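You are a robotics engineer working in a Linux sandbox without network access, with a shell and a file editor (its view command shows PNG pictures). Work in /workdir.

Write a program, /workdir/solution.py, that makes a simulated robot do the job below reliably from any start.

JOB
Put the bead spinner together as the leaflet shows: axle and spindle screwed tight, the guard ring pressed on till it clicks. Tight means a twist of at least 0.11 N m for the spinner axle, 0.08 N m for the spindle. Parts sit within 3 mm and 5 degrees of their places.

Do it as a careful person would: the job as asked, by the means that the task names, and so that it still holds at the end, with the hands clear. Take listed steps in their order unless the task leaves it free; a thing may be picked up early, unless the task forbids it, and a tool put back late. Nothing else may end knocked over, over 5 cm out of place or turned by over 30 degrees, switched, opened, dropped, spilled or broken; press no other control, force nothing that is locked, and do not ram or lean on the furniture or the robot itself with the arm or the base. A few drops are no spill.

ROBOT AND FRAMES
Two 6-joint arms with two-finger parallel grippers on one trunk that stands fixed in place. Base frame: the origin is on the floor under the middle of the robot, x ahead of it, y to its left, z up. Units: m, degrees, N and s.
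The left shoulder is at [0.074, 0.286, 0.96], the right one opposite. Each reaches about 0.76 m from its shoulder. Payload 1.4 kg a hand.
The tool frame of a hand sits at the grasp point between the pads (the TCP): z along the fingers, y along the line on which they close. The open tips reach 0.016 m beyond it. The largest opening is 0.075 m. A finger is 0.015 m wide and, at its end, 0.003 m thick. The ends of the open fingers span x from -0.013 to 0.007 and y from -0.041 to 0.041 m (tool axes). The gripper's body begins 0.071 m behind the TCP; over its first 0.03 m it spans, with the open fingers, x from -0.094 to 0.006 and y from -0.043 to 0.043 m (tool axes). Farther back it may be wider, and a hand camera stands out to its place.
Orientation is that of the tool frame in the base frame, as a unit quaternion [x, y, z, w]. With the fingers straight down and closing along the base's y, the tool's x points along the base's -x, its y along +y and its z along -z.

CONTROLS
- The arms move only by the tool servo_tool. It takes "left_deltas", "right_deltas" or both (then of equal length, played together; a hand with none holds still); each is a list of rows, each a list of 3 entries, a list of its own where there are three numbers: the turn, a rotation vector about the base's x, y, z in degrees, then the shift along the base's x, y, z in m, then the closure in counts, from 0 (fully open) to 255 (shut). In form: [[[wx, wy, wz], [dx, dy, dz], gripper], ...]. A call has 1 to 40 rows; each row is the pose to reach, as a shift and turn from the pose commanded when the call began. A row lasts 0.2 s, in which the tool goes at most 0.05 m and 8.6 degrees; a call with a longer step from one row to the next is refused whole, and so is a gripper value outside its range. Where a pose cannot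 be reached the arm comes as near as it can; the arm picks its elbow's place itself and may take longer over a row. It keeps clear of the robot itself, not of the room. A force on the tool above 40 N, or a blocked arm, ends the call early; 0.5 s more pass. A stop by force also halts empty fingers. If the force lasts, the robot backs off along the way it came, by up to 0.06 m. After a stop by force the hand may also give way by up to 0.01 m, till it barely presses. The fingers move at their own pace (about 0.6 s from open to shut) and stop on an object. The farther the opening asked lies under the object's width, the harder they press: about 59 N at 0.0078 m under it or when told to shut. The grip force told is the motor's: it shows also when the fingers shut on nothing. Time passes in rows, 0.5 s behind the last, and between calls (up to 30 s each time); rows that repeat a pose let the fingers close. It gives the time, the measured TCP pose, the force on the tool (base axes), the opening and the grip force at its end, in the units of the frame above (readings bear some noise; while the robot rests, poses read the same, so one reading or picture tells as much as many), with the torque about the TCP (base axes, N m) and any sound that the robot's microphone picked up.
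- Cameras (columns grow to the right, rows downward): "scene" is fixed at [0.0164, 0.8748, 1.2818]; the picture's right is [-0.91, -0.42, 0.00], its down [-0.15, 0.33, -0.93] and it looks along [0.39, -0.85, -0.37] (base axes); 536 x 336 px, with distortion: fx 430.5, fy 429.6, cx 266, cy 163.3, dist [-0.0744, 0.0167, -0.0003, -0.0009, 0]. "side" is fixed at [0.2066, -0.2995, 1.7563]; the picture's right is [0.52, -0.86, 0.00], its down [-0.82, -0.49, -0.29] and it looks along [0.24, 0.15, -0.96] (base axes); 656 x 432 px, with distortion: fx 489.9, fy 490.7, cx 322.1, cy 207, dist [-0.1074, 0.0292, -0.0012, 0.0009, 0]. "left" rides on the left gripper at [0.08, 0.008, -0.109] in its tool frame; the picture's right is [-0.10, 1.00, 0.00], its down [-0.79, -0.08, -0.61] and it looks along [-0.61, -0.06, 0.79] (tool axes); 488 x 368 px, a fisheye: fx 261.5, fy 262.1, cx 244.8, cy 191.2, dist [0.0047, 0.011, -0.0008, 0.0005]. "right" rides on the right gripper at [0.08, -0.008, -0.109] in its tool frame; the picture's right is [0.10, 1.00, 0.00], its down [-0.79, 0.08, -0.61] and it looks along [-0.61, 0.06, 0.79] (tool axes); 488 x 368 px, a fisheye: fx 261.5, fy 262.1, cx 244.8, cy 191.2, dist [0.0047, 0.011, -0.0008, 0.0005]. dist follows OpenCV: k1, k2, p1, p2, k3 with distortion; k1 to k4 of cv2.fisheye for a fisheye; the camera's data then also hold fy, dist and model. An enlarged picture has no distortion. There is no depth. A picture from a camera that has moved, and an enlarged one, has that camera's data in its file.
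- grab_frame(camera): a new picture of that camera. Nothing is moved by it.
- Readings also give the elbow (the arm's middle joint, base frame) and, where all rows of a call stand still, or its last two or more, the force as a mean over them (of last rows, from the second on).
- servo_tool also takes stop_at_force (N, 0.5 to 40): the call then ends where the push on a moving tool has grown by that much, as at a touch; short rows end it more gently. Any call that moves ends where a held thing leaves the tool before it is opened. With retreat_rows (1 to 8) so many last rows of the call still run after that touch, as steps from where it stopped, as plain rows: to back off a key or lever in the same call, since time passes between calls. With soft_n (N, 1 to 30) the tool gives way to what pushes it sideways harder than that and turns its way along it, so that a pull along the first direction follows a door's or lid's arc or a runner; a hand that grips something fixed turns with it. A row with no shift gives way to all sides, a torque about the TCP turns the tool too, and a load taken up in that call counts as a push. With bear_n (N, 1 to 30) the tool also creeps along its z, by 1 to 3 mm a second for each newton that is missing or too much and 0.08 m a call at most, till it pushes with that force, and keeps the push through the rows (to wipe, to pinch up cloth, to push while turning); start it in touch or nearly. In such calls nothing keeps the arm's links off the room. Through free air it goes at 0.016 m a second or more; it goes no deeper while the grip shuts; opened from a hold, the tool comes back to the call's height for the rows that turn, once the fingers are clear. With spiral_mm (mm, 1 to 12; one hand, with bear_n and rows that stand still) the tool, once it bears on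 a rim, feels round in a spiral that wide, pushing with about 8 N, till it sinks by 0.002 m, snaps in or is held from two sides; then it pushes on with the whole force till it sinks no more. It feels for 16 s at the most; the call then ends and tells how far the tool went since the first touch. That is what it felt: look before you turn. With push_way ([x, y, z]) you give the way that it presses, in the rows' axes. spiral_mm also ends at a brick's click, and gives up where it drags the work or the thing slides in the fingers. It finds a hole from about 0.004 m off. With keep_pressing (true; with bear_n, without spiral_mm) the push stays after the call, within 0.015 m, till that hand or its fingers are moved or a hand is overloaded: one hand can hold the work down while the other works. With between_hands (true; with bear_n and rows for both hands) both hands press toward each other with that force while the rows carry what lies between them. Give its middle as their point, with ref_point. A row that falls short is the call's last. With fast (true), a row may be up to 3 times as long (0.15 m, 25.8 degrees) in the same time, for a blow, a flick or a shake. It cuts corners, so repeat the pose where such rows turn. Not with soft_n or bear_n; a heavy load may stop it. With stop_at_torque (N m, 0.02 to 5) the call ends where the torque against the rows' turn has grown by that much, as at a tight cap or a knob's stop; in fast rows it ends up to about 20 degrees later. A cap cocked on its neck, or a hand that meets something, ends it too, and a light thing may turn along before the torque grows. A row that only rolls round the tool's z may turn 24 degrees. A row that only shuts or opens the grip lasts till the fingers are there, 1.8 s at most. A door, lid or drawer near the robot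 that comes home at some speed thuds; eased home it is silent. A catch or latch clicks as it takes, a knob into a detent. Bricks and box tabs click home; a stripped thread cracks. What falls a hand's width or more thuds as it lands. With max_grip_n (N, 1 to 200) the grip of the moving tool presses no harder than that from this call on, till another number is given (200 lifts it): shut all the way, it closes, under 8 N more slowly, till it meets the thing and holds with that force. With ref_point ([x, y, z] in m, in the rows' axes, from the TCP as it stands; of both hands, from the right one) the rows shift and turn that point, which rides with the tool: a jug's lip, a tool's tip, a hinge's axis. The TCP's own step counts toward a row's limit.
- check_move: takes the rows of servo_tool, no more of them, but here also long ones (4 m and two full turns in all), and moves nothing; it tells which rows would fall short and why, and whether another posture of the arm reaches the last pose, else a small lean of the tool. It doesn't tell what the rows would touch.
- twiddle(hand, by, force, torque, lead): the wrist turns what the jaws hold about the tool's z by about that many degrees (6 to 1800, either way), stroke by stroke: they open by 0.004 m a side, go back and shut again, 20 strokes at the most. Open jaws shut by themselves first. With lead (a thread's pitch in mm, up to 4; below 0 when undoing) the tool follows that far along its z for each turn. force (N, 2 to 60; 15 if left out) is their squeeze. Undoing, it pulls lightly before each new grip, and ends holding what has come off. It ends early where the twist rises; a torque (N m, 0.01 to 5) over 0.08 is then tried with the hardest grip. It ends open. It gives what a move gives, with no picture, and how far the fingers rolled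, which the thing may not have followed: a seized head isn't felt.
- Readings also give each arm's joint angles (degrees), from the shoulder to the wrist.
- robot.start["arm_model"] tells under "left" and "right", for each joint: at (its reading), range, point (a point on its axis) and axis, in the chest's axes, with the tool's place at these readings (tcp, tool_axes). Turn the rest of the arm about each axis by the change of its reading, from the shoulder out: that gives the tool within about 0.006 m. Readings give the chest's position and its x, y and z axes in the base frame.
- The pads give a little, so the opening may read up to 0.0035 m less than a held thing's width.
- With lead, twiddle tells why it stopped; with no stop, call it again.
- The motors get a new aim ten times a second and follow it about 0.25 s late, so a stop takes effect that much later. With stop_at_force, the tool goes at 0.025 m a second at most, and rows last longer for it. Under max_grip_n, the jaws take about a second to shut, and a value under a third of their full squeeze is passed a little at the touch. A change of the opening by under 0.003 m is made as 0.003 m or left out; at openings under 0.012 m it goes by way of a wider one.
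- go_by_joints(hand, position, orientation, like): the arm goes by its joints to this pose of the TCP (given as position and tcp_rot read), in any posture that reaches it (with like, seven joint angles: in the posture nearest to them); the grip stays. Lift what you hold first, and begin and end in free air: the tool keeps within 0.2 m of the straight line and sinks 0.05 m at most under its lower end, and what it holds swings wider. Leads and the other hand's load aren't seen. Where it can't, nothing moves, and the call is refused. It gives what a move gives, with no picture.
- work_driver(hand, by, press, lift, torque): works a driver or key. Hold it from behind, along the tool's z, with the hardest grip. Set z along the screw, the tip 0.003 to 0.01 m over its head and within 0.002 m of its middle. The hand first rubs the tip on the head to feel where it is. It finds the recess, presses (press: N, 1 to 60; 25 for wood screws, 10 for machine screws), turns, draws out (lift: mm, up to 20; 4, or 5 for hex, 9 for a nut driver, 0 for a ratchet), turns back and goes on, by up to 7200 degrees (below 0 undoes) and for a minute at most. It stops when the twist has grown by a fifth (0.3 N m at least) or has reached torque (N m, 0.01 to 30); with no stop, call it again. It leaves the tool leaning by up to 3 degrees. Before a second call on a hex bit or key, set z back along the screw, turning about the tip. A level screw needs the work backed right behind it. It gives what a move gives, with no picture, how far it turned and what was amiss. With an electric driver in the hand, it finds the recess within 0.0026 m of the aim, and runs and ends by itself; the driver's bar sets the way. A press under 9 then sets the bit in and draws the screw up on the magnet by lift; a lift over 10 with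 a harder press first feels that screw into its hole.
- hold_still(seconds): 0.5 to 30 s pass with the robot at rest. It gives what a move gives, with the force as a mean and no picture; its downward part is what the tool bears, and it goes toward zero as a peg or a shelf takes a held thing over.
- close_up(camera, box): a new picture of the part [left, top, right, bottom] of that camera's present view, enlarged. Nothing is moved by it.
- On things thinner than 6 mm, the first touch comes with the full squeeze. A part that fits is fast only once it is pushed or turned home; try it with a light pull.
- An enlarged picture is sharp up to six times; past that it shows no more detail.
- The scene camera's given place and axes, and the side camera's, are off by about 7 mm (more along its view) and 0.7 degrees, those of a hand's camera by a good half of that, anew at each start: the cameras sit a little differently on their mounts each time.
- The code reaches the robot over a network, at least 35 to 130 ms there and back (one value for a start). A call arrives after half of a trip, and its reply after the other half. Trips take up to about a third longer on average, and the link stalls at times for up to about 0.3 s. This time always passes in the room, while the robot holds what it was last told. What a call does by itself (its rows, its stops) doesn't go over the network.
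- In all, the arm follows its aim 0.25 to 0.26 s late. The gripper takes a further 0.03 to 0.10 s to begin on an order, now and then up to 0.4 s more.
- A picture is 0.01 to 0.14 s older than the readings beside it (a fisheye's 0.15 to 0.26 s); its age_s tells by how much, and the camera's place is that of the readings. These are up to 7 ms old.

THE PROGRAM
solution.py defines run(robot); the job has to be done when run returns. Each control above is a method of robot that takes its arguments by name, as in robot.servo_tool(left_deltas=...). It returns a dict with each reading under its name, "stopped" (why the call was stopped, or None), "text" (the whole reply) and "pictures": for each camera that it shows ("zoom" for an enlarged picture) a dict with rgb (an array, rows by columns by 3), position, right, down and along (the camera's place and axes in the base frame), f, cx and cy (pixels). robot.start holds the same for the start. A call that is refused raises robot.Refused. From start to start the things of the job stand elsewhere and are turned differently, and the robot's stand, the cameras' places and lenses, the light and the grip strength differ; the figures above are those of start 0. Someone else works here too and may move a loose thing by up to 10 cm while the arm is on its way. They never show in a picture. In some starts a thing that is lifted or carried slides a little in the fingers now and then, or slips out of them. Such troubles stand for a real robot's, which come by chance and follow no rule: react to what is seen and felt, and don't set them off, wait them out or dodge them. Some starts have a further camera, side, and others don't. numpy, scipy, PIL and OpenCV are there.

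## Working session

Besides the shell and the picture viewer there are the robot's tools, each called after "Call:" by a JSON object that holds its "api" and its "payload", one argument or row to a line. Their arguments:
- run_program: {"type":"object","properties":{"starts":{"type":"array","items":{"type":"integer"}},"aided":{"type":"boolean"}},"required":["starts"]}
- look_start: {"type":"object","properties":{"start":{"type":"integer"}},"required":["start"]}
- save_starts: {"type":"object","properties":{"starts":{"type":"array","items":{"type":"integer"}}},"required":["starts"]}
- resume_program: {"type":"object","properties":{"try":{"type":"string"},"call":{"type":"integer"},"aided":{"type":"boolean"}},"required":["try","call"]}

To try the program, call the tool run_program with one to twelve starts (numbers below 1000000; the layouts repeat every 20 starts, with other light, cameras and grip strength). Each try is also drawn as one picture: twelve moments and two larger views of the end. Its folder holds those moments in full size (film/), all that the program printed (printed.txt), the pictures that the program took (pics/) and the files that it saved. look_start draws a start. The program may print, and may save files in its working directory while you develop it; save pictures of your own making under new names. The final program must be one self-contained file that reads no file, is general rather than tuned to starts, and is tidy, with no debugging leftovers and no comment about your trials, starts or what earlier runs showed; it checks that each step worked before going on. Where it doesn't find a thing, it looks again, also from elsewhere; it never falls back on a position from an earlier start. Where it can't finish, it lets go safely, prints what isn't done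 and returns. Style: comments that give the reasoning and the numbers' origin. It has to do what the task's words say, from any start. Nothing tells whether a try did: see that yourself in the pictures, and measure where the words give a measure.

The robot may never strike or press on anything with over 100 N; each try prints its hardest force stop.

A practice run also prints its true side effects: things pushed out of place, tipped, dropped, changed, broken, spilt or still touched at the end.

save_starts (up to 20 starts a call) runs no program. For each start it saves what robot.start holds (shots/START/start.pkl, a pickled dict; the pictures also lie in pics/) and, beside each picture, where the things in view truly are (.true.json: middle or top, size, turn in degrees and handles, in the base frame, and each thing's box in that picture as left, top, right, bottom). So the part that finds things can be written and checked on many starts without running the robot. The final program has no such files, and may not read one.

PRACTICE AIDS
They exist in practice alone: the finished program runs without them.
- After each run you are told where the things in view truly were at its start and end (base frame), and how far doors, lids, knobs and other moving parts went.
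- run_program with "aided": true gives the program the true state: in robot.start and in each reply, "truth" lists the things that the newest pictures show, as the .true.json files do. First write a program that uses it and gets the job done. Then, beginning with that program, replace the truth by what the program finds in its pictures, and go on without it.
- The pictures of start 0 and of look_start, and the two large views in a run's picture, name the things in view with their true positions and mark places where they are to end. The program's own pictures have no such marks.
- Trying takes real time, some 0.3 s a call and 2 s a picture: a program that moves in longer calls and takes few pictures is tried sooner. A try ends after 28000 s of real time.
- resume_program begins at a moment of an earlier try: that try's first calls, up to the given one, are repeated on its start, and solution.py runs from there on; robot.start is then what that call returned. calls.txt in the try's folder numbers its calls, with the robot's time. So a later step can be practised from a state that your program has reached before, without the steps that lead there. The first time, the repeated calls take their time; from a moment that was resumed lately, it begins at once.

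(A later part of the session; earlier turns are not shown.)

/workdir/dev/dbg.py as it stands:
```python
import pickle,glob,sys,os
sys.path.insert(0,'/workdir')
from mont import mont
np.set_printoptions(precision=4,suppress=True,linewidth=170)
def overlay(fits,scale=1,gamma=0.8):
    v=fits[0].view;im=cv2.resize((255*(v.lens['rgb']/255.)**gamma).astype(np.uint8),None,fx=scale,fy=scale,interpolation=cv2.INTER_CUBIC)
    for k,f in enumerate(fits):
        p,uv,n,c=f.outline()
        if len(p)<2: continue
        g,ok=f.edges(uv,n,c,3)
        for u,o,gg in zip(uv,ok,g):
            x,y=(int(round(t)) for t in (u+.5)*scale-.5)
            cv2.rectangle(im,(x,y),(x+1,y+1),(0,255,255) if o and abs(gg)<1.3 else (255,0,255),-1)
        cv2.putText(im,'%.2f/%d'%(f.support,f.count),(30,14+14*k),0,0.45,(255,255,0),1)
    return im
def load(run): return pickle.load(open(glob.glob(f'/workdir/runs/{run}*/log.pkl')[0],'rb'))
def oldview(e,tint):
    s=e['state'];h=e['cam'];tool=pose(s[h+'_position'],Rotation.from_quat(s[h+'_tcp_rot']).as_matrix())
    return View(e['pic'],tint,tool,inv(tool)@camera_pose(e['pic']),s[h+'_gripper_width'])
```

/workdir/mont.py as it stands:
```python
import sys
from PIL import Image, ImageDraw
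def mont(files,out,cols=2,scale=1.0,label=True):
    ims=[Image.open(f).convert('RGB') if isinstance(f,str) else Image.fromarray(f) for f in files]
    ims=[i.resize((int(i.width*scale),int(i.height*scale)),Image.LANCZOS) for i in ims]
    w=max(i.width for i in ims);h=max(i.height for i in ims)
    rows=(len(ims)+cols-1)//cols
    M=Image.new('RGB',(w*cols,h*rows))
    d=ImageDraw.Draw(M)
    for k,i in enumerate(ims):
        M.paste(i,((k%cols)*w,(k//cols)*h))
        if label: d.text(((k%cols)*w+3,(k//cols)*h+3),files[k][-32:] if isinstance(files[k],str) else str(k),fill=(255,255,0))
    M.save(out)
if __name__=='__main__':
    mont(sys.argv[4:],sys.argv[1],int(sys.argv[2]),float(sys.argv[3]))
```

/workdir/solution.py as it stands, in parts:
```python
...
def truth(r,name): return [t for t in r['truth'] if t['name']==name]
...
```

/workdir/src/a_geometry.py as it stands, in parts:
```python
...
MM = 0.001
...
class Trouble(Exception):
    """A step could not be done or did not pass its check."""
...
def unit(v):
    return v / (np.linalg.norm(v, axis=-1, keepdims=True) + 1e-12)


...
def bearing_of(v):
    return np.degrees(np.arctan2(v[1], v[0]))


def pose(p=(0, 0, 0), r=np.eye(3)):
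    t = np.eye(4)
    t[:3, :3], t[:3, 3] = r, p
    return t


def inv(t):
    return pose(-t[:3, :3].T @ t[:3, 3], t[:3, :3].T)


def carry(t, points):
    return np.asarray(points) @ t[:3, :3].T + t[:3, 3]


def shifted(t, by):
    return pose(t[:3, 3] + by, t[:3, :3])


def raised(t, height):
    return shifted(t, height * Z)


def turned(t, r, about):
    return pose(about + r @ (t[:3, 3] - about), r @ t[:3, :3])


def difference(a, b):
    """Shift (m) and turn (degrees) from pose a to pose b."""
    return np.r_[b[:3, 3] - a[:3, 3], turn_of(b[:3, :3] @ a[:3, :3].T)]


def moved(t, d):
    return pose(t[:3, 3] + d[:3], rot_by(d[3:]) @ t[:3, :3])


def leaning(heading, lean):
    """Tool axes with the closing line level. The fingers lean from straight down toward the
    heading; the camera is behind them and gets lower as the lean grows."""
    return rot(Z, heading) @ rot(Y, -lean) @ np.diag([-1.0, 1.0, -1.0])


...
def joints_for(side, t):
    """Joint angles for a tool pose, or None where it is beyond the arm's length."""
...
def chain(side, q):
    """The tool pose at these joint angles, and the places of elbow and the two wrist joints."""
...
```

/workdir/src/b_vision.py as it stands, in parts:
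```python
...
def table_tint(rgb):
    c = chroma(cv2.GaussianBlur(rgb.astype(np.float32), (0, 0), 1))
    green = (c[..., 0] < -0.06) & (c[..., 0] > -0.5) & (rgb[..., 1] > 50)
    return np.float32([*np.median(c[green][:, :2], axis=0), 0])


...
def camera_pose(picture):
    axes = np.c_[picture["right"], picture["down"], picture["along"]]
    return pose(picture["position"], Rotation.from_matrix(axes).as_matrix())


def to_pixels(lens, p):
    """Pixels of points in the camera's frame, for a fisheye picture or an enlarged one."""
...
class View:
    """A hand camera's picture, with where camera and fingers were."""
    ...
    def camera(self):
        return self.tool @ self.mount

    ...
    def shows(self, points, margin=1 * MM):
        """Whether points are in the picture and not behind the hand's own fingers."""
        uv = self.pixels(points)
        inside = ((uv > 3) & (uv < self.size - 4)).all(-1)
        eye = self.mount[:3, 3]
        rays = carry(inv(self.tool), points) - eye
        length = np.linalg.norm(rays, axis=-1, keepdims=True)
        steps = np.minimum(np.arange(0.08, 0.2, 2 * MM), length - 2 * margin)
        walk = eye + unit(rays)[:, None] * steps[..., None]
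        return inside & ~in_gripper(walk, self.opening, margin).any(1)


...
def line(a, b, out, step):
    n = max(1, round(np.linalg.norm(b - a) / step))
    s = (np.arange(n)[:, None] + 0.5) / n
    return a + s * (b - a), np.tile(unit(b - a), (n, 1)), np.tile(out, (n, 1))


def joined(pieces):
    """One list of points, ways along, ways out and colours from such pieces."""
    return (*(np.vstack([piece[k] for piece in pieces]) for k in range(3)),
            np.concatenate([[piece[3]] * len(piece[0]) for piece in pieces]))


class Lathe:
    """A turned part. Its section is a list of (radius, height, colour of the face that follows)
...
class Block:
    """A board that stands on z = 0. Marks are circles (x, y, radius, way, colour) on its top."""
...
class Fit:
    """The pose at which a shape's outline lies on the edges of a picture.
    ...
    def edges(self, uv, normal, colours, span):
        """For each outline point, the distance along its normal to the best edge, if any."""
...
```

View /workdir/v/pr.png

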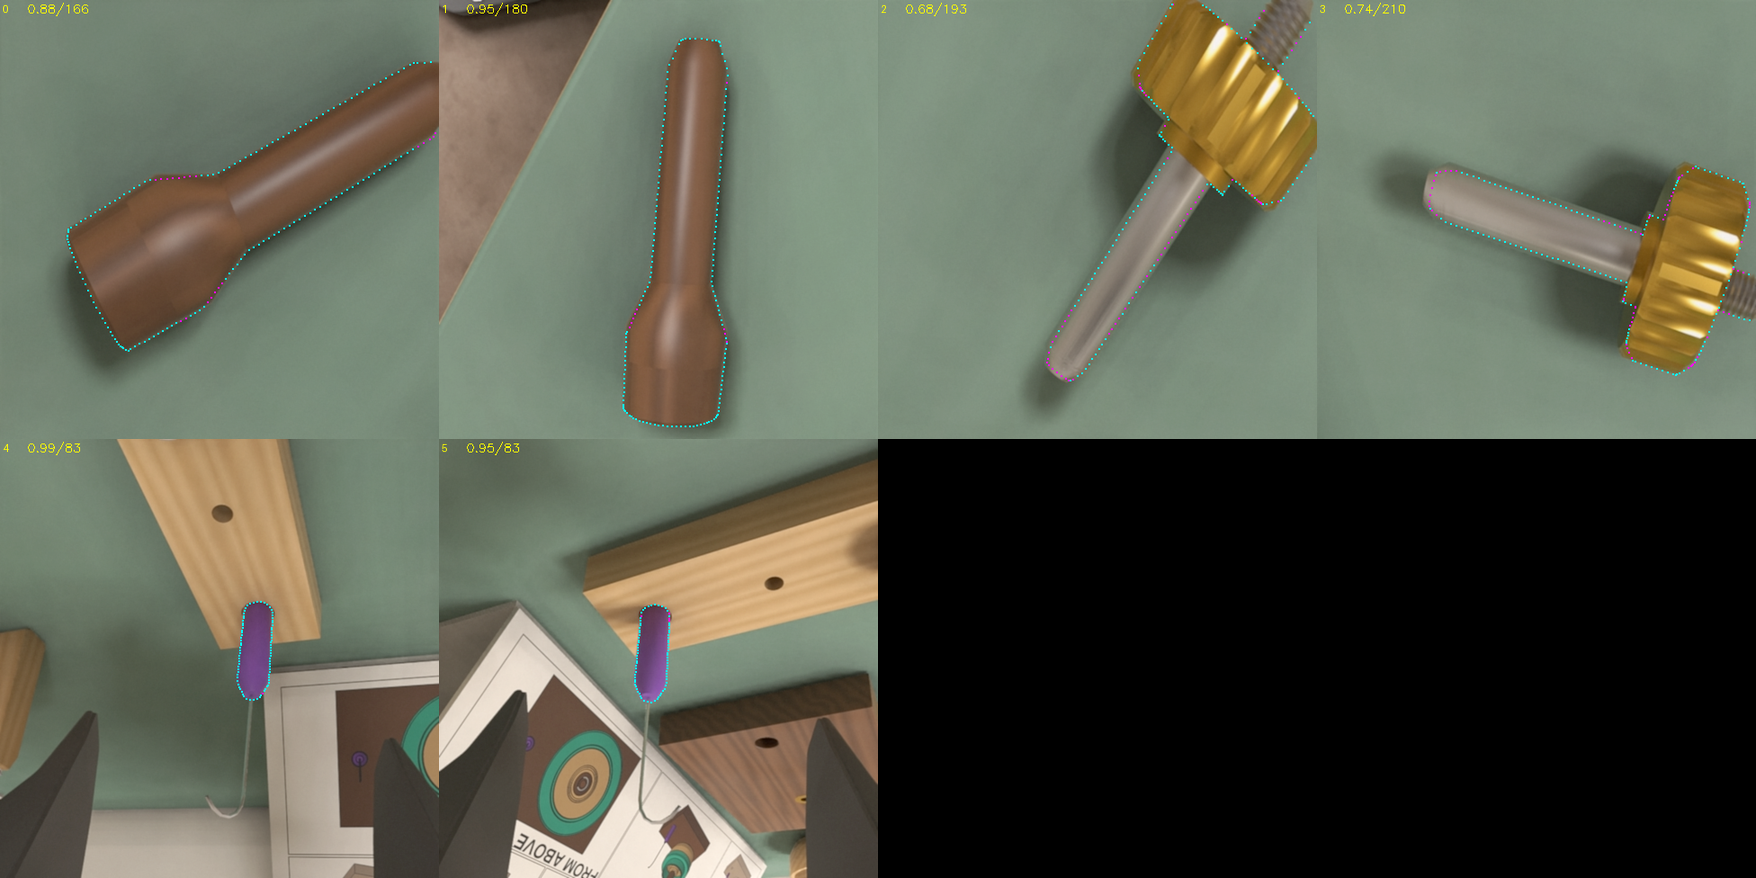

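```bash
cd /workdir; cat > src/c_parts.py <<'E'


# ---------------------------------------------------------------- the parts

# Sizes in mm, as measured in enlarged pictures of the parts.
GREY, BRASS, DARK, PALE = "grey", "brass", "dark wood", "pale wood"
FOOT = Block((162, 116, 20.5), DARK, [(-23, 0, 7.25, 1, BRASS)])
INSERT, NEEDLE_HOLE = np.array([[-23, 0, 20.5], [63, 0, 20.5]]) * MM
RACK = Block((222, 36, 15), PALE)
# The polished shaft mirrors the table at its rim, so it looks a little thinner than it is.
AXLE = Lathe([(0, 0, GREY), (2.3, 0, GREY), (2.8, 0.6, GREY), (2.8, 9, BRASS), (11.6, 9, BRASS),
              (12.8, 10.2, BRASS), (12.8, 18.6, BRASS), (11.6, 19.8, BRASS), (5.8, 19.8, BRASS),
              (5.8, 22, BRASS), (3.5, 22, GREY), (3.5, 52, GREY), (2.3, 54, GREY), (0, 54, GREY)])
SPINDLE = Lathe([(0, 0, DARK), (11.4, 0, DARK), (12, 0.6, DARK), (12, 18.5, DARK), (7, 29.8, DARK),
                 (5.9, 67.6, DARK), (3.8, 72, DARK), (0, 72, DARK)])
BEARING = Lathe([(4.2, 0, GREY), (10.4, 0, GREY), (11, 0.6, GREY), (11, 6.4, GREY), (10.4, 7, GREY),
                 (4.2, 7, GREY)], [(9.36, 7, 1, "red"), (5.93, 7, -1, "red")])
SLEEVE = Lathe([(4.2, 0, GREY), (7, 0, GREY), (7, 16, GREY), (4.7, 16, GREY), (4.2, 15.5, GREY)])
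BOWL = Lathe([(0, 0, PALE), (32, 0, PALE), (43, 6, PALE), (48.8, 14, PALE), (50, 20, PALE),
              (50, 34.6, PALE), (45.7, 34.6, PALE), (45.7, 20, PALE), (30, 8, PALE), (17, 8, PALE),
              (17, 48, PALE), (2.9, 48, GREY), (2.9, 59, GREY), (0, 59, GREY)])
RING = Lathe([(r, z, "teal") for r, z in ((50.5, 0), (53.5, 0), (53.5, 11), (52, 12.5), (40, 13),
                                          (40, 24), (36, 24), (36, 10), (50.5, 7))])
NEEDLE = Lathe([(r, z, "purple") for r, z in ((0, 0), (6, 0), (6, 39.5), (3.5, 46), (0, 46))])


class Fingers:
    """The outline of both fingertips as their own camera sees it, in the tool frame."""

    # From the back of one finger over its end to the swept edge of its pad; y from the pad.
    CORNERS = np.array([(7, 13.05, -30), (7, 6.44, -14), (7, 3.99, 0), (7, 2.38, 9), (7, 1.16, 15.3),
                        (7, 0, 15.3), (-5.3, 0, 15.3), (-12.76, 0, 8), (-22.63, 0, -5),
                        (-30.63, 0, -18)]) * MM
    middle, size = np.zeros(3), 0.09

    def __init__(self, opening):
        self.opening = opening

    def outline(self, eye, step):
        pieces = []
        for side in (1, -1):
            corners = (self.CORNERS + self.opening / 2 * Y) * [1, side, 1]
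            for a, b in zip(corners, corners[1:]):
                pieces.append((*line(a, b, side * unit(np.cross(b - a, eye - a)), step), GREY))
        return joined(pieces)
E
python - <<'E'
s=open('/workdir/src/b_vision.py').read()
s=s.replace("""        inside = ((uv > 3) & (uv < self.size - 4)).all(-1)
        eye""","""        inside = ((uv > 3) & (uv < self.size - 4)).all(-1)
        if self.opening is None:
            return inside
        eye""")
open('/workdir/src/b_vision.py','w').write(s)
E
cat > dev/t1.py <<'E'
for f in('src/a_geometry.py','src/b_vision.py','src/c_parts.py','dev/dbg.py'): exec(open(f).read())
import time
D=[]
for s in range(20):
    st=pickle.load(open(f'shots/{s}/start.pkl','rb'))
    for h in('left','right'):
        pic=st['pictures'][h];tool=pose(st[h+'_position'],Rotation.from_quat(st[h+'_tcp_rot']).as_matrix())
        v=View(pic,table_tint(pic['rgb']),np.eye(4),inv(tool)@camera_pose(pic),None)
        t=time.time();f=Fit(v,Fingers(st[h+'_gripper_width']),np.eye(4),.005,.3)
        D.append(np.r_[difference(np.eye(4),f.pose)*[1e3,1e3,1e3,1,1,1],f.support,f.count,time.time()-t])
        q=joints_for(h,tool);assert abs(chain(h,q)[0]-tool).max()<1e-6
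print(np.round(D,2)); print(q,st['right_joint angles'] if 'right_joint angles' in st else list(st))
E
python dev/t1.py
```

```text
[[-1.19 -1.32 -0.97  0.13 -0.15  0.08  0.9  98.    0.04]
 [-2.86  0.87  3.38 -0.35 -0.22  0.19  0.9  98.    0.04]
 [ 1.87 -0.58  1.89  0.09  0.1  -0.06  0.93 98.    0.03]
 [-0.47  0.37 -1.04 -0.05  0.17  0.05  0.93 98.    0.03]
 [ 0.19 -2.15 -2.85  0.23  0.   -0.08  0.83 98.    0.03]
 [ 1.44  1.56 -0.77 -0.09  0.   -0.1   0.94 98.    0.04]
 [-3.41 -2.88 -0.19  0.3  -0.1  -0.11  0.91 98.    0.04]
 [ 0.31  2.71  2.46  0.01 -0.09  0.01  0.89 98.    0.03]
 [ 0.46 -3.78  0.02  0.43 -0.09 -0.03  0.94 98.    0.03]
 [ 2.45 -2.22  4.56 -0.1  -0.03  0.06  0.92 98.    0.03]
 [-1.31  0.96  1.5   0.04  0.11  0.03  0.93 98.    0.03]
 [ 2.71 -1.61 -0.48  0.04 -0.02 -0.03  0.93 98.    0.03]
 [ 1.14  0.88  0.72  0.07 -0.2   0.09  0.93 98.    0.03]
 [ 0.72 -0.64 -3.37  0.08 -0.01 -0.02  0.55 98.    0.03]
 [-2.02 -0.7   2.27  0.16 -0.33 -0.11  0.94 98.    0.03]
 [-1.83 -5.79 -0.04 -0.07  0.    0.15  0.94 98.    0.03]
 [ 1.51 -1.9   5.02 -0.03  0.1   0.04  0.94 98.    0.05]
 [ 3.11 -1.46 -1.44  0.05 -0.17  0.01  0.95 98.    0.03]
 [ 1.56  1.87 -1.88 -0.16  0.03  0.12  0.88 98.    0.08]
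 [ 1.84  1.68  2.49 -0.28 -0.08  0.19  0.95 98.    0.07]
 [ 3.38 -4.99 -1.13  0.1   0.07 -0.08  0.91 98.    0.04]
 [ 0.45  1.35 -1.54 -0.14 -0.23  0.03  0.93 98.    0.03]
 [ 4.45 -0.26 -0.96 -0.15  0.16  0.11  0.85 98.    0.03]
 [ 0.36 -1.57 -1.84 -0.03 -0.2  -0.03  0.92 98.    0.03]
 [ 0.31 -3.04 -1.83  0.35  0.01 -0.24  0.92 98.    0.03]
 [-0.5   0.68 -1.75 -0.37 -0.04  0.24  0.91 98.    0.03]
 [ 1.34  3.47 -0.85 -0.06 -0.05 -0.08  0.94 98.    0.03]
 [ 0.91 -3.59 -0.52 -0.21 -0.07  0.02  0.93 98.    0.03]
 [ 0.79 -8.42  7.12  0.34 -0.13 -0.12  0.92 98.    0.04]
 [-7.43  0.91  1.55 -0.35 -0.14  0.13  0.87 98.    0.03]
 [-1.56  3.1   3.56 -0.11  0.07  0.09  0.53 98.    0.03]
 [-2.38  2.81  2.17 -0.22 -0.12  0.09  0.93 98.    0.03]
 [ 4.96 -1.77  4.23  0.28  0.03 -0.13  0.94 98.    0.03]
 [ 2.16  0.12  5.97 -0.11 -0.05  0.05  0.94 98.    0.02]
 [-2.2  -1.48  4.73  0.32 -0.15 -0.12  0.92 98.    0.03]
 [-0.85 -0.05 -2.02 -0.19  0.01  0.08  0.91 98.    0.03]
 [ 1.63 -2.71 -1.21  0.11  0.   -0.04  0.87 98.    0.02]
 [ 0.16  1.96 -0.42 -0.    0.01 -0.01  0.93 98.    0.03]
 [ 7.8   0.98 -1.25  0.07  0.01  0.02  0.95 98.    0.03]
 [ 3.77  2.95  6.57  0.17 -0.09 -0.13  0.94 98.    0.02]]
[ 9.655   5.251  90.2022 84.0177 89.6255  9.7713] [9.7, 5.2, 0.0, 90.3, 83.9, 89.7, 9.7]
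```

```bash
cd /workdir; cat > src/d_hands.py <<'E'


# ---------------------------------------------------------------- knowing where the hands are

class Calibration:
    """A Kalman filter for what the joint readings lack, with the foot as its landmark.

    Each arm has six lasting joint offsets and six that come from play and change as the joint
    moves. The last three entries are the foot's x, y and yaw."""

    LASTING = np.array([1.0, 1.2, 1.2, 1.5, 1.5, 3.0])       # spreads in degrees
    PLAY = np.array([0.25, 0.2, 0.2, 0.3, 0.5, 0.8])
    FIRST = {"left": 0, "right": 12}

    def __init__(self):
        self.state = np.zeros(27)
        self.cov = np.diag(np.r_[self.LASTING, self.PLAY, self.LASTING, self.PLAY, 1, 1, 90] ** 2)

    @property
    def foot(self):
        return pose([*self.state[24:26], TABLE], rot(Z, self.state[26]))

    def error(self, side, play=1):
        i = self.FIRST[side]
        return self.state[i:i + 6] + play * self.state[i + 6:i + 12]

    def joints_moved(self, side, travel):
        i = np.arange(6) + self.FIRST[side] + 6
        keep = np.ones(27)
        keep[i] = np.exp(-travel / 3)
        self.state *= keep
        self.cov *= np.outer(keep, keep)
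        self.cov[i, i] += self.PLAY ** 2 * (1 - keep[i] ** 2)

    def foot_may_have_moved(self, shift, turn):
        self.cov[24:, 24:] += np.diag([shift, shift, turn]) ** 2

    def foot_is_near(self, place):
        self.state[24:] = *place[:2, 3], bearing_of(place[:3, 0])
        self.foot_may_have_moved(0.05, 30)

    def observe(self, hand, fit):
        """Take in a fit of the foot, and move the fit along with the hand's new estimate."""
        before = hand.tool
        slope = np.zeros((6, 27))
        for j, i in enumerate(self.FIRST[hand.side] + np.arange(6)):
            nudged = chain(hand.side, hand.joints + 0.01 * np.eye(6)[j])[0] @ inv(before)
            slope[:, i] = slope[:, i + 6] = -100 * difference(fit.pose, nudged @ fit.pose)
        slope[[0, 1, 5], [24, 25, 26]] = 1
        noise = np.linalg.inv(fit.information + fit.prior) + np.diag([0.2 * MM] * 3 + [0.2] * 3) ** 2
        gap = difference(self.foot, fit.pose)
        if gap @ np.linalg.solve(slope @ self.cov @ slope.T + noise, gap) > 40:
            self.foot_may_have_moved(np.linalg.norm(gap[:2]), abs(gap[5]))
        gain = self.cov @ slope.T @ np.linalg.inv(slope @ self.cov @ slope.T + noise)
        self.state += gain @ gap
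        self.cov -= gain @ slope @ self.cov
        fit.view.tool = hand.tool
        fit.pose = hand.tool @ inv(before) @ fit.pose


def eased(steps):
    """Shares of a way, one a row, that begin and end slowly with at most 1 / steps in a row."""
    n = max(1, int(np.ceil(1.3 * steps)))
    s = np.arange(1, n + 1) / n
    return s - 0.3 * np.sin(2 * np.pi * s) / (2 * np.pi)


def straight(start, end, step=0.02, turn_step=5.0):
    d = difference(start, end)
    steps = max(np.linalg.norm(d[:3]) / step, np.linalg.norm(d[3:]) / turn_step)
    return [moved(start, s * d) for s in eased(steps)]


def arc(start, centre, degrees, rise=0.0, turn_step=6.0):
    """Poses of a turn about the upright through a point."""
    return [raised(turned(start, rot(Z, s * degrees), centre), s * rise)
            for s in eased(abs(degrees) / turn_step)]


class Hand:
    """One arm with its gripper and camera. All poses are true ones, as far as they are known."""

    # A joint stays at rest while its aim is within so many degrees of it.
    FRICTION = np.array([0.12, 0.55, 0.3, 0.35, 0.35, 0.35])

    def __init__(self, robot, side, calibration):
        self.robot, self.side, self.calibration = robot, side, calibration
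        self.read, self.reply = None, robot.start
        self.take(robot.start)
        picture = robot.start["pictures"][side]
        self.given_mount = self.mount = inv(chain(side, self.read)[0]) @ camera_pose(picture)
        self.tint = table_tint(picture["rgb"])
        self.mount_support = 0.0
        self.closure = round(255 * max(0.0, 1 - self.opening / WIDEST))
        self.slack = np.zeros(6)          # where each joint's aim lies within its friction
        self.find_mount(picture)

    # -- readings

    def take(self, reply):
        self.reply, self.opening = reply, reply[self.side + "_gripper_width"]
        self.force = np.array(reply[self.side + "_wrist_force"])
        self.note(pose(reply[self.side + "_position"],
                       Rotation.from_quat(reply[self.side + "_tcp_rot"]).as_matrix()))

    def note(self, read_pose):
        read = joints_for(self.side, read_pose)
        if self.read is not None:
            self.calibration.joints_moved(self.side, np.maximum(abs(read - self.read) - 0.1, 0))
        self.read = read

    @property
    def joints(self):
        return self.read + self.calibration.error(self.side)

    @property
    def tool(self):
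        return chain(self.side, self.joints)[0]

    # -- the camera

    def find_mount(self, picture):
        """The fingers are in every picture; where they show tells how the camera really sits."""
        view = View(picture, self.tint, np.eye(4), self.given_mount, None)
        for depth in (0, -5 * MM, 5 * MM):
            fit = Fit(view, Fingers(self.opening), pose(depth * unit(-view.mount[:3, 3])), 5 * MM, 0.3)
            if fit.support > self.mount_support:
                self.mount, self.mount_support = inv(fit.pose) @ self.given_mount, fit.support

    def picture(self, at=None, radius=0.0):
        """The whole view, or an enlarged one of what lies within the radius of a point."""
        if at is None:
            picture = self.robot.grab_frame(camera=self.side)["pictures"][self.side]
        else:
            lens = self.robot.start["pictures"][self.side]
            size = np.array(lens["rgb"].shape[1::-1])
            p = carry(inv(self.tool @ self.mount), at)
            half = np.clip(lens["f"] * radius / np.linalg.norm(p), 40, 150)
            middle = np.clip(to_pixels(lens, p), half, size - half)
            box = [int(v) for v in (*(middle - half), *(middle + half))]
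            picture = self.robot.close_up(camera=self.side, box=box)["pictures"]["zoom"]
        self.note(camera_pose(picture) @ inv(self.given_mount))
        return View(picture, self.tint, self.tool, self.mount, self.opening)

    # -- moving

    def follow(self, path, rest=1, **options):
        """Go through the poses, one a row. Each joint's aim leads by its friction."""
        for first in range(0, len(path), 36):
            start, error = self.read, self.calibration.error(self.side)
            slack, last, rows = self.slack, start, []
            for t in path[first:first + 36]:
                q = joints_for(self.side, t)
                if q is None:
                    raise Trouble(f"the {self.side} arm cannot reach there")
                q = q - error
                going = abs(q - last) > 0.04
                slack = np.where(going, np.sign(q - last) * self.FRICTION, slack)
                last = np.where(going, q, last)
                aim = last + slack - self.slack
                d = difference(chain(self.side, start)[0], chain(self.side, aim)[0])
                rows.append([d[3:].tolist(), d[:3].tolist(), self.closure])
            rows += rows[-1:] * (rest if first + 36 >= len(path) else 0)
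            self.take(self.robot.servo_tool(**{self.side + "_deltas": rows}, **options))
            self.slack = np.clip(self.slack + aim - self.read, -self.FRICTION, self.FRICTION)
            if self.reply["stopped"]:
                break
        return self.reply

    def go(self, target, step=0.02, **options):
        return self.follow(straight(self.tool, target, step), **options)

    def settle(self, target, within=0.5 * MM, step=0.02):
        """Go to a pose and correct what the readings show to be left."""
        for _ in range(4):
            self.go(target, step)
            if np.linalg.norm(difference(self.tool, target)[:3]) < within:
                break

    def swing_to(self, target):
        """Go to a pose with all joints turning evenly, which keeps them inside their ranges."""
        start, end = self.joints, joints_for(self.side, target)
        probe = [chain(self.side, start + s * (end - start))[0] for s in np.linspace(0, 1, 11)]
        d = np.array([difference(a, b) for a, b in zip(probe, probe[1:])]) * 10
        steps = max(np.linalg.norm(d[:, :3], axis=1).max() / 0.035,
                    np.linalg.norm(d[:, 3:], axis=1).max() / 7)
        return self.follow([chain(self.side, start + s * (end - start))[0] for s in eased(steps)])

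    def still(self, rows=1, **options):
        row = [[0, 0, 0], [0, 0, 0], self.closure]
        self.take(self.robot.servo_tool(**{self.side + "_deltas": [row] * rows}, **options))
        return self.reply

    def open(self, width=WIDEST):
        self.closure = round(255 * (1 - width / WIDEST))
        self.still(2)

    def shut(self, squeeze):
        self.closure = 255
        self.still(3, max_grip_n=squeeze)
E
cat > dev/lab.py <<'E'


# ---- development helpers
import pickle,time
np.set_printoptions(precision=2,suppress=True,linewidth=170)
LOG=[]
def overlay(fits,scale=1,gamma=0.8,view=None):
    v=view or fits[0].view;im=cv2.resize((255*(v.lens['rgb']/255.)**gamma).astype(np.uint8),None,fx=scale,fy=scale,interpolation=cv2.INTER_CUBIC)
    for k,f in enumerate(fits):
        p,uv,n,c=f.outline()
        if len(p)<2: continue
        g,ok=f.edges(uv,n,c,3)
        for u,o,gg in zip(uv,ok,g):
            x,y=(int(round(t)) for t in (u+.5)*scale-.5)
            cv2.rectangle(im,(x,y),(x+1,y+1),(0,255,255) if o and abs(gg)<1.3 else (255,0,255),-1)
        cv2.putText(im,'%.2f/%d'%(f.support,f.count),(30,28+14*k),0,0.45,(255,255,0),1)
    return im
NPIC=[0]
def keep(im,tag=''):
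    im=np.ascontiguousarray(im);cv2.putText(im,tag,(30,14),0,0.45,(255,255,0),1);cv2.imwrite('o%03d.jpg'%NPIC[0],im[...,::-1]);NPIC[0]+=1
def mm(d): return np.round(np.array(d)*([1e3]*3+[1]*3)[:len(d)],2)
class Spy:
    """wraps the robot: remembers truths and texts"""
    def __init__(s,robot): s._r=robot;s.start=robot.start;s.Refused=robot.Refused;s.truth={};s._see(robot.start);s.f=open('replies.txt','w');s.t=robot.start.get('t',0)
    def _see(s,r):
        seen={}
        for t in r.get('truth') or []: seen.setdefault(t['name'],[]).append(t)
        s.truth.update(seen);s.seen=seen
    def __getattr__(s,n):
        def call(**k):
            r=getattr(s._r,n)(**k)
            if r.get('truth'): s._see(r)
            s.t=r.get('t',s.t)
            s.f.write('--- %s %s\n%s\n'%(n,{a:(b if 'deltas' not in a else (len(b),np.round(b[-1][0],1),np.round(np.array(b[-1][1])*1e3,1),b[-1][2])) for a,b in k.items()},r['text'][:1500]));s.f.flush()
            return r
        return call
def tpose(t): return pose([t['centre'][0],t['centre'][1],t['foot_top_z'][0]],rot(Z,t['yaw']))
def tell(robot,*names):
    for n in names:
        for t in robot.truth.get(n,[]): print('   T',n,t['centre'],'yaw',t['yaw'],'tilt',t['tilt'],t['foot_top_z'],'' if n in robot.seen else '(old)')
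def aim_camera(h,point,heading,lean,dist):
    r=leaning(heading,lean);m=h.mount
    return pose(point-dist*(r@m[:3,2])-r@m[:3,3]+0*Z,r)
def look_foot(h,covers=(),shift=.008,turn=2.,view=None,tag='foot'):
    v=view or h.picture();c=h.calibration;f=Fit(v,FOOT,c.foot,shift,turn,covers=covers)
    g=difference(c.foot,f.pose)
    if f.support>.6: c.observe(h,f)
    print(' foot',h.side,'gap',mm(g),'sup %.2f/%d'%(f.support,f.count),'left',mm(difference(c.foot,f.pose)))
    return f
E
cat > dev/x1.py <<'E'
def run(robot):
    robot=Spy(robot);cal=Calibration();R=Hand(robot,'right',cal);L=Hand(robot,'left',cal)
    print('mount',R.mount_support,mm(difference(R.given_mount,R.mount)),L.mount_support)
    cal.foot_is_near(tpose(robot.truth['spinner foot'][0]));F=cal.foot[:3,3]
    L.swing_to(pose([.22,.42,.96],leaning(30,0)))
    for hd,ln,d in((40,10,.3),(-10,30,.25),(90,30,.25),(40,40,.2)):
        T=aim_camera(R,F+.02*Z,hd,ln,d);R.swing_to(T);print('err',mm(difference(T,R.tool)))
        f=look_foot(R,shift=.02,turn=4);keep(overlay([f]))
    print(cal.error('right',0),cal.state[24:]*[1e3,1e3,1])
    rng=np.random.default_rng(0);T0=pose(carry(cal.foot,INSERT)+.05*Z,leaning(40,35));R.settle(T0);look_foot(R)
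    for i in range(14):
        T=shifted(T0,rng.normal(size=3)*(.0015 if i<9 else .008));e=[]
        for k in range(3):
            R.go(T);e.append(mm(difference(T,R.tool))[:3])
        print(i,*e,'q',joints_for('right',T)-R.joints);look_foot(R)
E
cat > mk.sh <<'E'
#!/bin/bash
cd /workdir; cat src/[a-z]_*.py dev/lab.py "$@" > solution.py; python -c "import ast;ast.parse(open('solution.py').read())"
E
chmod +x mk.sh; ./mk.sh dev/x1.py
```

```text
(no output)
```

Call:
{"api": "run_program", "payload": {
  "starts": [2],
  "aided": true
}}

```text
start 2: the program ran to its end; ended at 68 s after 70 calls; force stops 0; side effects: none; picture: runs/008_start2/film.png
truly, at the start (base frame, m): spinner foot middle [0.369, -0.037, 0.75], turned -72.0 degrees; ball bearing middle [0.358, -0.206, 0.768], turned 94.0 degrees; ball bearing middle [0.274, -0.211, 0.768], turned 94.0 degrees; spacer sleeve middle [0.316, -0.209, 0.773], turned 94.0 degrees; spinner bowl middle [0.431, 0.178, 0.77], turned 86.0 degrees; beading needle middle [0.445, -0.203, 0.796], turned 114.0 degrees; spinner axle middle [0.324, -0.274, 0.753], turned 11.0 degrees; guard ring middle [0.287, 0.155, 0.752], turned 90.0 degrees; spindle middle [0.237, -0.042, 0.75], turned 90.0 degrees; peg block middle [0.364, -0.206, 0.755], turned -86.0 degrees; brake cheek middle [0.308, -0.415, 0.774], turned -93.0 degrees; coil bridge middle [0.453, -0.375, 0.779], turned 3.0 degrees; plain cheek middle [0.378, -0.415, 0.771], turned -86.0 degrees; brake cheek middle [0.308, -0.495, 0.774], turned -87.0 degrees; plain cheek middle [0.378, -0.495, 0.771], turned -94.0 degrees; coil bridge middle [0.453, -0.485, 0.779], turned -3.0 degrees
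truly, at the end (base frame, m): spinner foot middle [0.37, -0.025, 0.75], turned -77.0 degrees; ball bearing middle [0.358, -0.206, 0.768], turned 94.0 degrees; ball bearing middle [0.274, -0.211, 0.768], turned 94.0 degrees; spacer sleeve middle [0.316, -0.209, 0.773], turned 94.0 degrees; spinner bowl middle [0.431, 0.178, 0.77], turned 86.0 degrees; beading needle middle [0.445, -0.203, 0.796], turned 114.0 degrees; spinner axle middle [0.324, -0.274, 0.753], turned 11.0 degrees; guard ring middle [0.287, 0.155, 0.752], turned 90.0 degrees; spindle middle [0.237, -0.042, 0.75], turned 90.0 degrees; leaflet middle [0.597, -0.02, 0.873], turned -90.0 degrees; peg block middle [0.364, -0.206, 0.755], turned -86.0 degrees; coil bridge middle [0.453, -0.375, 0.779], turned 3.0 degrees; plain cheek middle [0.378, -0.415, 0.771], turned -86.0 degrees; brake cheek middle [0.308, -0.415, 0.774], turned -93.0 degrees
 0.71 2.95] [-1.81 -0.82 -0.25] q [ 0.09  0.16 -0.17 -0.3   0.55  0.19]
 foot right gap [-0.44 -0.11  0.21  0.07  0.1  -0.36] sup 0.99/176 left [-0.03 -0.01  0.04  0.    0.   -0.05]
3 [-0.23 -0.38  2.27] [-0.75 -2.96 -0.71] [1.2  1.88 0.63] q [-0.03 -0.23  0.49 -0.14  0.07  0.02]
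 foot right gap [-1.22  1.28  0.7   0.22  0.05 -0.38] sup 1.00/175 left [-0.1   0.03  0.06 -0.07 -0.1  -0.08]
4 [-0.28  0.33  0.98] [-1.1   0.66  0.45] [-0.99 -1.1  -1.79] q [ 0.04 -0.18 -0.03 -0.21  0.08 -0.08]
 foot right gap [ 0.48 -0.97  0.48  0.02 -0.   -0.46] sup 0.99/181 left [-0.02 -0.05  0.06  0.05  0.04 -0.04]
5 [-0.14  0.65 -0.24] [0.95 0.76 0.14] [-1.38 -2.46 -0.24] q [ 0.01  0.34 -0.5  -0.06 -0.2   0.03]
 foot right gap [ 1.07 -1.06  0.24  0.05  0.03 -0.27] sup 0.99/180 left [ 0.07 -0.09  0.01  0.09  0.09 -0.06]
6 [-1.75 -0.26 -0.68] [ 0.24 -0.33 -0.45] [0.97 0.76 1.03] q [-0.12  0.09 -0.06  0.37 -0.36  0.04]
 foot right gap [-0.38  0.52  0.45  0.12  0.01 -0.05] sup 0.99/172 left [-0.05 -0.    0.04  0.   -0.03 -0.03]
7 [-1.25  0.58  0.51] [-1.02 -2.05 -0.58] [-1.08 -0.93 -1.51] q [ 0.06 -0.11 -0.1  -0.12  0.17 -0.09]
 foot right gap [ 0.5  -1.57 -0.09 -0.03  0.06 -0.35] sup 1.00/176 left [ 0.03 -0.06  0.01  0.11  0.08  0.01]
8 [-0.67  0.33 -0.47] [-0.19  0.01  0.87] [-0.75 -0.97 -0.75] q [-0.01 -0.04  0.01 -0.3  -0.1  -0.11]
 foot right gap [-1.2   1.09  0.18  0.13  0.15 -0.05] sup 1.00/176 left [-0.08  0.05  0.05 -0.07 -0.03  0.02]
9 [-1.16  1.04  1.12] [0.58 1.66 0.65] [-1.43 -1.5  -2.02] q [-0.12 -0.09 -0.29  0.03 -0.32 -0.09]
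 foot right gap [-0.01 -0.04  0.88  0.08  0.01 -0.3 ] sup 0.98/186 left [-0.05 -0.02  0.06 -0.02  0.02 -0.04]
10 [-1.27  0.74 -1.24] [0.7  0.92 1.41] [-0.12  0.83  1.95] q [-0.03  0.37 -0.21  0.25  0.14 -0.05]
 foot right gap [ 0.58 -0.5   0.23  0.14  0.1  -0.36] sup 0.99/180 left [ 0.02 -0.03  0.01  0.05  0.08 -0.01]
11 [-0.03 -0.58  0.24] [-0.3  -0.98 -0.86] [-1.83 -2.01 -1.45] q [-0.03  0.03 -0.19 -0.38 -0.07  0.15]
 foot right gap [-0.18 -0.29  0.19  0.05  0.02 -0.19] sup 0.99/172 left [-0.02 -0.01  0.02  0.03 -0.02 -0.03]
12 [-0.17  0.58  1.97] [-0.84  0.01 -0.74] [1.6  3.23 3.82] q [-0.01  0.24  0.39  0.06  0.37  0.2 ]
 foot right gap [ 0.98 -0.25  1.21  0.13  0.02 -0.36] sup 1.00/170 left [-0.   -0.03  0.05  0.    0.1  -0.02]
13 [-1.43 -1.33 -0.79] [-0.21  0.31  0.35] [ 0.1  -0.21 -0.42] q [-0.05 -0.12  0.13 -0.17 -0.24 -0.1 ]
 foot right gap [ 0.17 -1.24 -0.9   0.04  0.13 -0.4 ] sup 0.99/165 left [ 0.06  0.01 -0.11  0.05  0.01  0.  ]
```

```bash
cd /workdir/runs/008_start2; head -22 printed.txt; sed -n 1,30p replies.txt | cut -c1-600; ls
```

```text
mount 0.9387755102040817 [-1.42 -1.27  0.76  0.09 -0.    0.1 ] 0.8269230769230769
err [ 0.12  0.15  0.68  0.31 -0.14  0.05]
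 foot right gap [-2.58 11.88  1.8   0.79  0.09  2.24] sup 0.91/110 left [ 0.04  0.02 -0.04  0.04  0.01  0.02]
err [  1.07 -15.23   5.37  -2.79   4.22   5.41]
 foot right gap [ 8.88 -2.36 -2.8  -1.69 -0.4   0.2 ] sup 0.57/124 left [ 8.88 -2.36 -2.8  -1.69 -0.4   0.2 ]
err [ 4.96  2.67  0.96  1.01 -1.22  0.05]
 foot right gap [ 1.06 -4.65  1.54  0.41 -1.57 -0.58] sup 0.90/116 left [ 0.   -0.19  0.09 -0.07 -0.07 -0.  ]
err [ 6.2  -9.11  5.69 -0.39 -1.72 -1.44]
 foot right gap [ 3.19 24.04  2.23  3.58 -1.96  1.94] sup 0.72/155 left [ 2.89  2.44 -0.92  2.28 -1.09  2.75]
[ 0.15 -0.47  0.23  1.57  0.88  2.01] [364.16 -15.36 -72.99]
 foot right gap [ 1.38 -9.09  4.05 -0.33  0.38 -3.46] sup 0.99/177 left [-0.13 -0.11  0.13  0.1   0.01 -0.12]
0 [-0.74  0.41  2.72] [2.33 3.59 2.67] [-0.3  -2.83  0.59] q [ 0.11  0.38 -0.32 -0.27 -0.31  0.  ]
 foot right gap [ 0.26 -1.99  1.23  0.04  0.13 -0.63] sup 0.98/178 left [-0.02 -0.09  0.08  0.11  0.09 -0.05]
1 [-0.18  1.59  1.3 ] [0.79 0.21 0.56] [-0.75  0.09 -0.71] q [-0.13  0.01 -0.28  0.37 -0.17 -0.13]
 foot right gap [-0.98  0.31 -0.35  0.18  0.22 -0.33] sup 1.00/176 left [-0.01  0.01 -0.01  0.01  0.   -0.03]
2 [-1.71 -0.96 -1.43] [2.98 0.71 2.95] [-1.81 -0.82 -0.25] q [ 0.09  0.16 -0.17 -0.3   0.55  0.19]
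 foot right gap [-0.44 -0.11  0.21  0.07  0.1  -0.36] sup 0.99/176 left [-0.03 -0.01  0.04  0.    0.   -0.05]
3 [-0.23 -0.38  2.27] [-0.75 -2.96 -0.71] [1.2  1.88 0.63] q [-0.03 -0.23  0.49 -0.14  0.07  0.02]
 foot right gap [-1.22  1.28  0.7   0.22  0.05 -0.38] sup 1.00/175 left [-0.1   0.03  0.06 -0.07 -0.1  -0.08]
4 [-0.28  0.33  0.98] [-1.1   0.66  0.45] [-0.99 -1.1  -1.79] q [ 0.04 -0.18 -0.03 -0.21  0.08 -0.08]
 foot right gap [ 0.48 -0.97  0.48  0.02 -0.   -0.46] sup 0.99/181 left [-0.02 -0.05  0.06  0.05  0.04 -0.04]
5 [-0.14  0.65 -0.24] [0.95 0.76 0.14] [-1.38 -2.46 -0.24] q [ 0.01  0.34 -0.5  -0.06 -0.2   0.03]
--- servo_tool {'left_deltas': (19, array([ 0.9, -0.5, 30. ]), array([-47.7, 366.6,  -0.8]), 0)}
t: 4.7
left_position: [0.2194, 0.4212, 0.9602]
left_tcp_rot: [-0.256, 0.967, 0.006, 0.003]
left_wrist_force: [1.9, -0.4, 0.3]
left_wrist_torque: [0.01, 0.02, 0.02]
left_gripper_width: 0.0749
left_grip_force: 0.0
left_joint angles: [-35.5, -6.5, 0.0, 115.1, 70.8, 90.6, -5.8]
left_elbow: [0.0519, 0.2939, 1.222]
right_position: [0.3253, -0.2241, 0.9608]
right_tcp_rot: [0.001, 1.0, 0.002, 0.0]
right_wrist_force: [0.1, 0.6, 0.5]
right_wrist_torque: [-0.01, 0.0, 0.03]
right_gripper_width: 0.0749
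right_grip_force: 0.0
right_joint angles: [13.6, 10.2, 0.0, 97.9, 71.9, 89.7, 13.7]
right_elbow: [0.125, -0.2839, 1.22]
left joints allow a turn about the tool's z of: [120.0, -130.0]
chest position: [0.0001, -0.0002, 0.9599]
chest axes: [[1.0, 0.0, 0.0], [0.0, 1.0, 0.0], [0.0, 0.0, 1.0]]
--- servo_tool {'right_deltas': (9, array([  3.5, -10.3,  40.3]), array([-46. , 100.1, -90.9]), 0)}
t: 7.1
left_position: [0.2194, 0.4212, 0.9601]
left_tcp_rot: [-0.256, 0.967, 0.006, 0.003]
left_wrist_force: [0.9, 0.5, 0.5]
left_wrist_torque: [-0.01, 0.03, 0.02]
left_gripper_width: 0.0749
left_grip_force: 0.1
left_joint angles: [-35.5, -6.5, 0.0, 115.1, 70.8, 90.6, -5.7]
calls.txt
film
film.png
o000.jpg
o001.jpg
o002.jpg
o003.jpg
pics
printed.txt
replies.txt
solution.py
```

View /workdir/runs/008_start2/film.png

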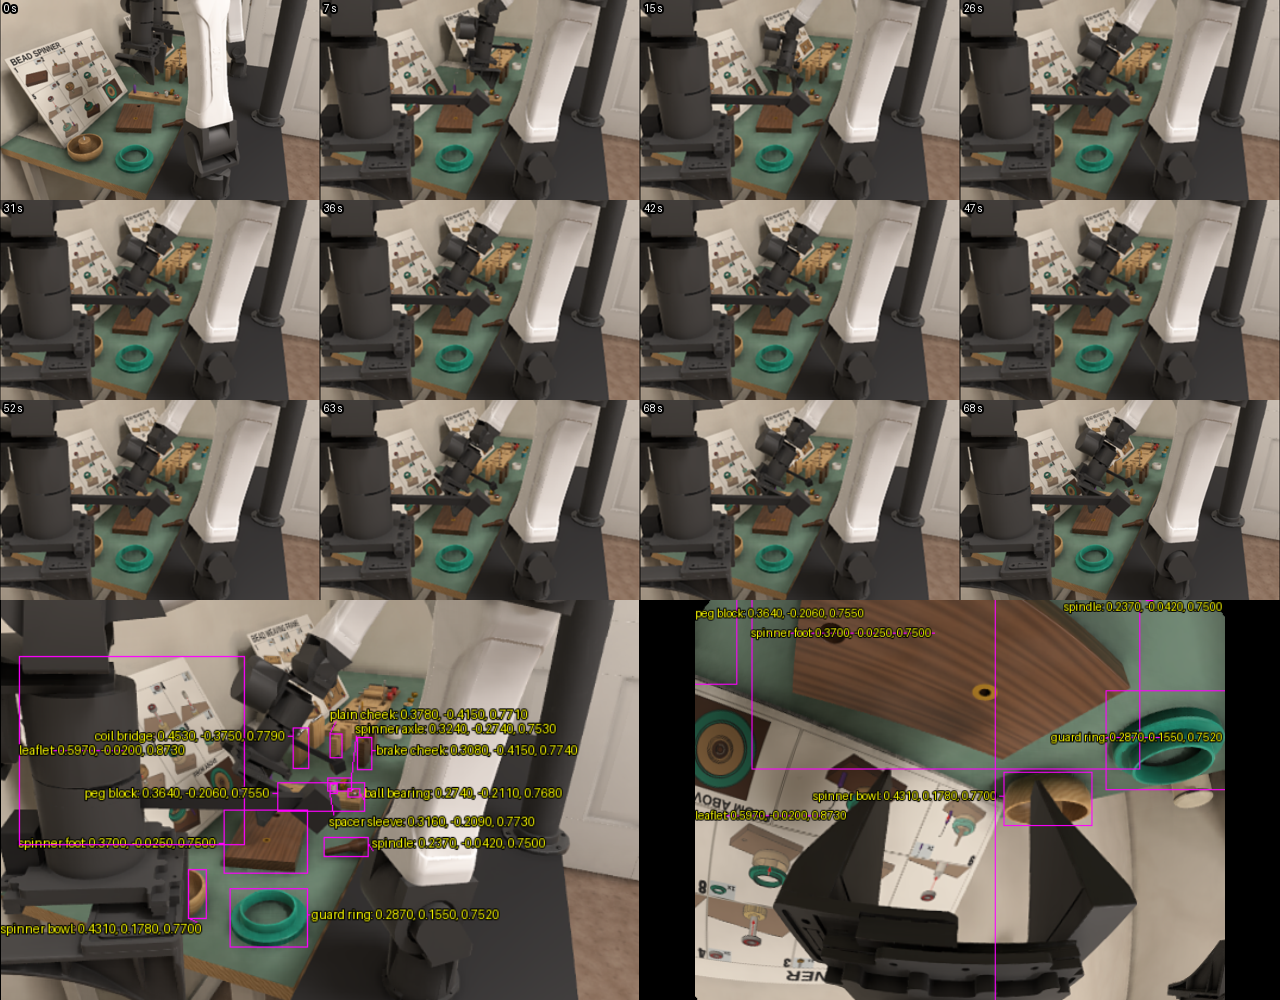

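```bash
cd /workdir; cat > dev/x2.py <<'E'
def run(robot):
    robot=Spy(robot);cal=Calibration();R=Hand(robot,'right',cal)
    T0=pose([.40,-.12,.86],leaning(30,35));R.swing_to(T0);R.go(T0)
    q0=R.read.copy();c=np.zeros(6);out=[]
    def cmd(new,n=1,rest=1):
        nonlocal c
        rows=[]
        for i in range(1,n+1):
            d=difference(chain('right',q0+c)[0],chain('right',q0+c+(new-c)*i/n)[0]);rows.append([d[3:].tolist(),d[:3].tolist(),0])
        rows+=rows[-1:]*rest
        R.take(robot.servo_tool(right_deltas=rows));c=new.copy();out.append((c.copy(),R.read-q0,n,rest,R.force,R.reply['right_joint angles']))
    for v in list(np.arange(.15,1.6,.15))+list(np.arange(1.35,-1.6,-.15))+list(np.arange(-1.35,1.6,.15)): cmd(np.ones(6)*v)
    rng=np.random.default_rng(1)
    for n in(1,5):
        for i in range(16): cmd(rng.uniform(-1.2,1.2,6),n)
    for i in range(4): cmd(c,1,8)
    pickle.dump(out,open('id.pkl','wb'))
E
./mk.sh dev/x2.py
```

```text
(no output)
```

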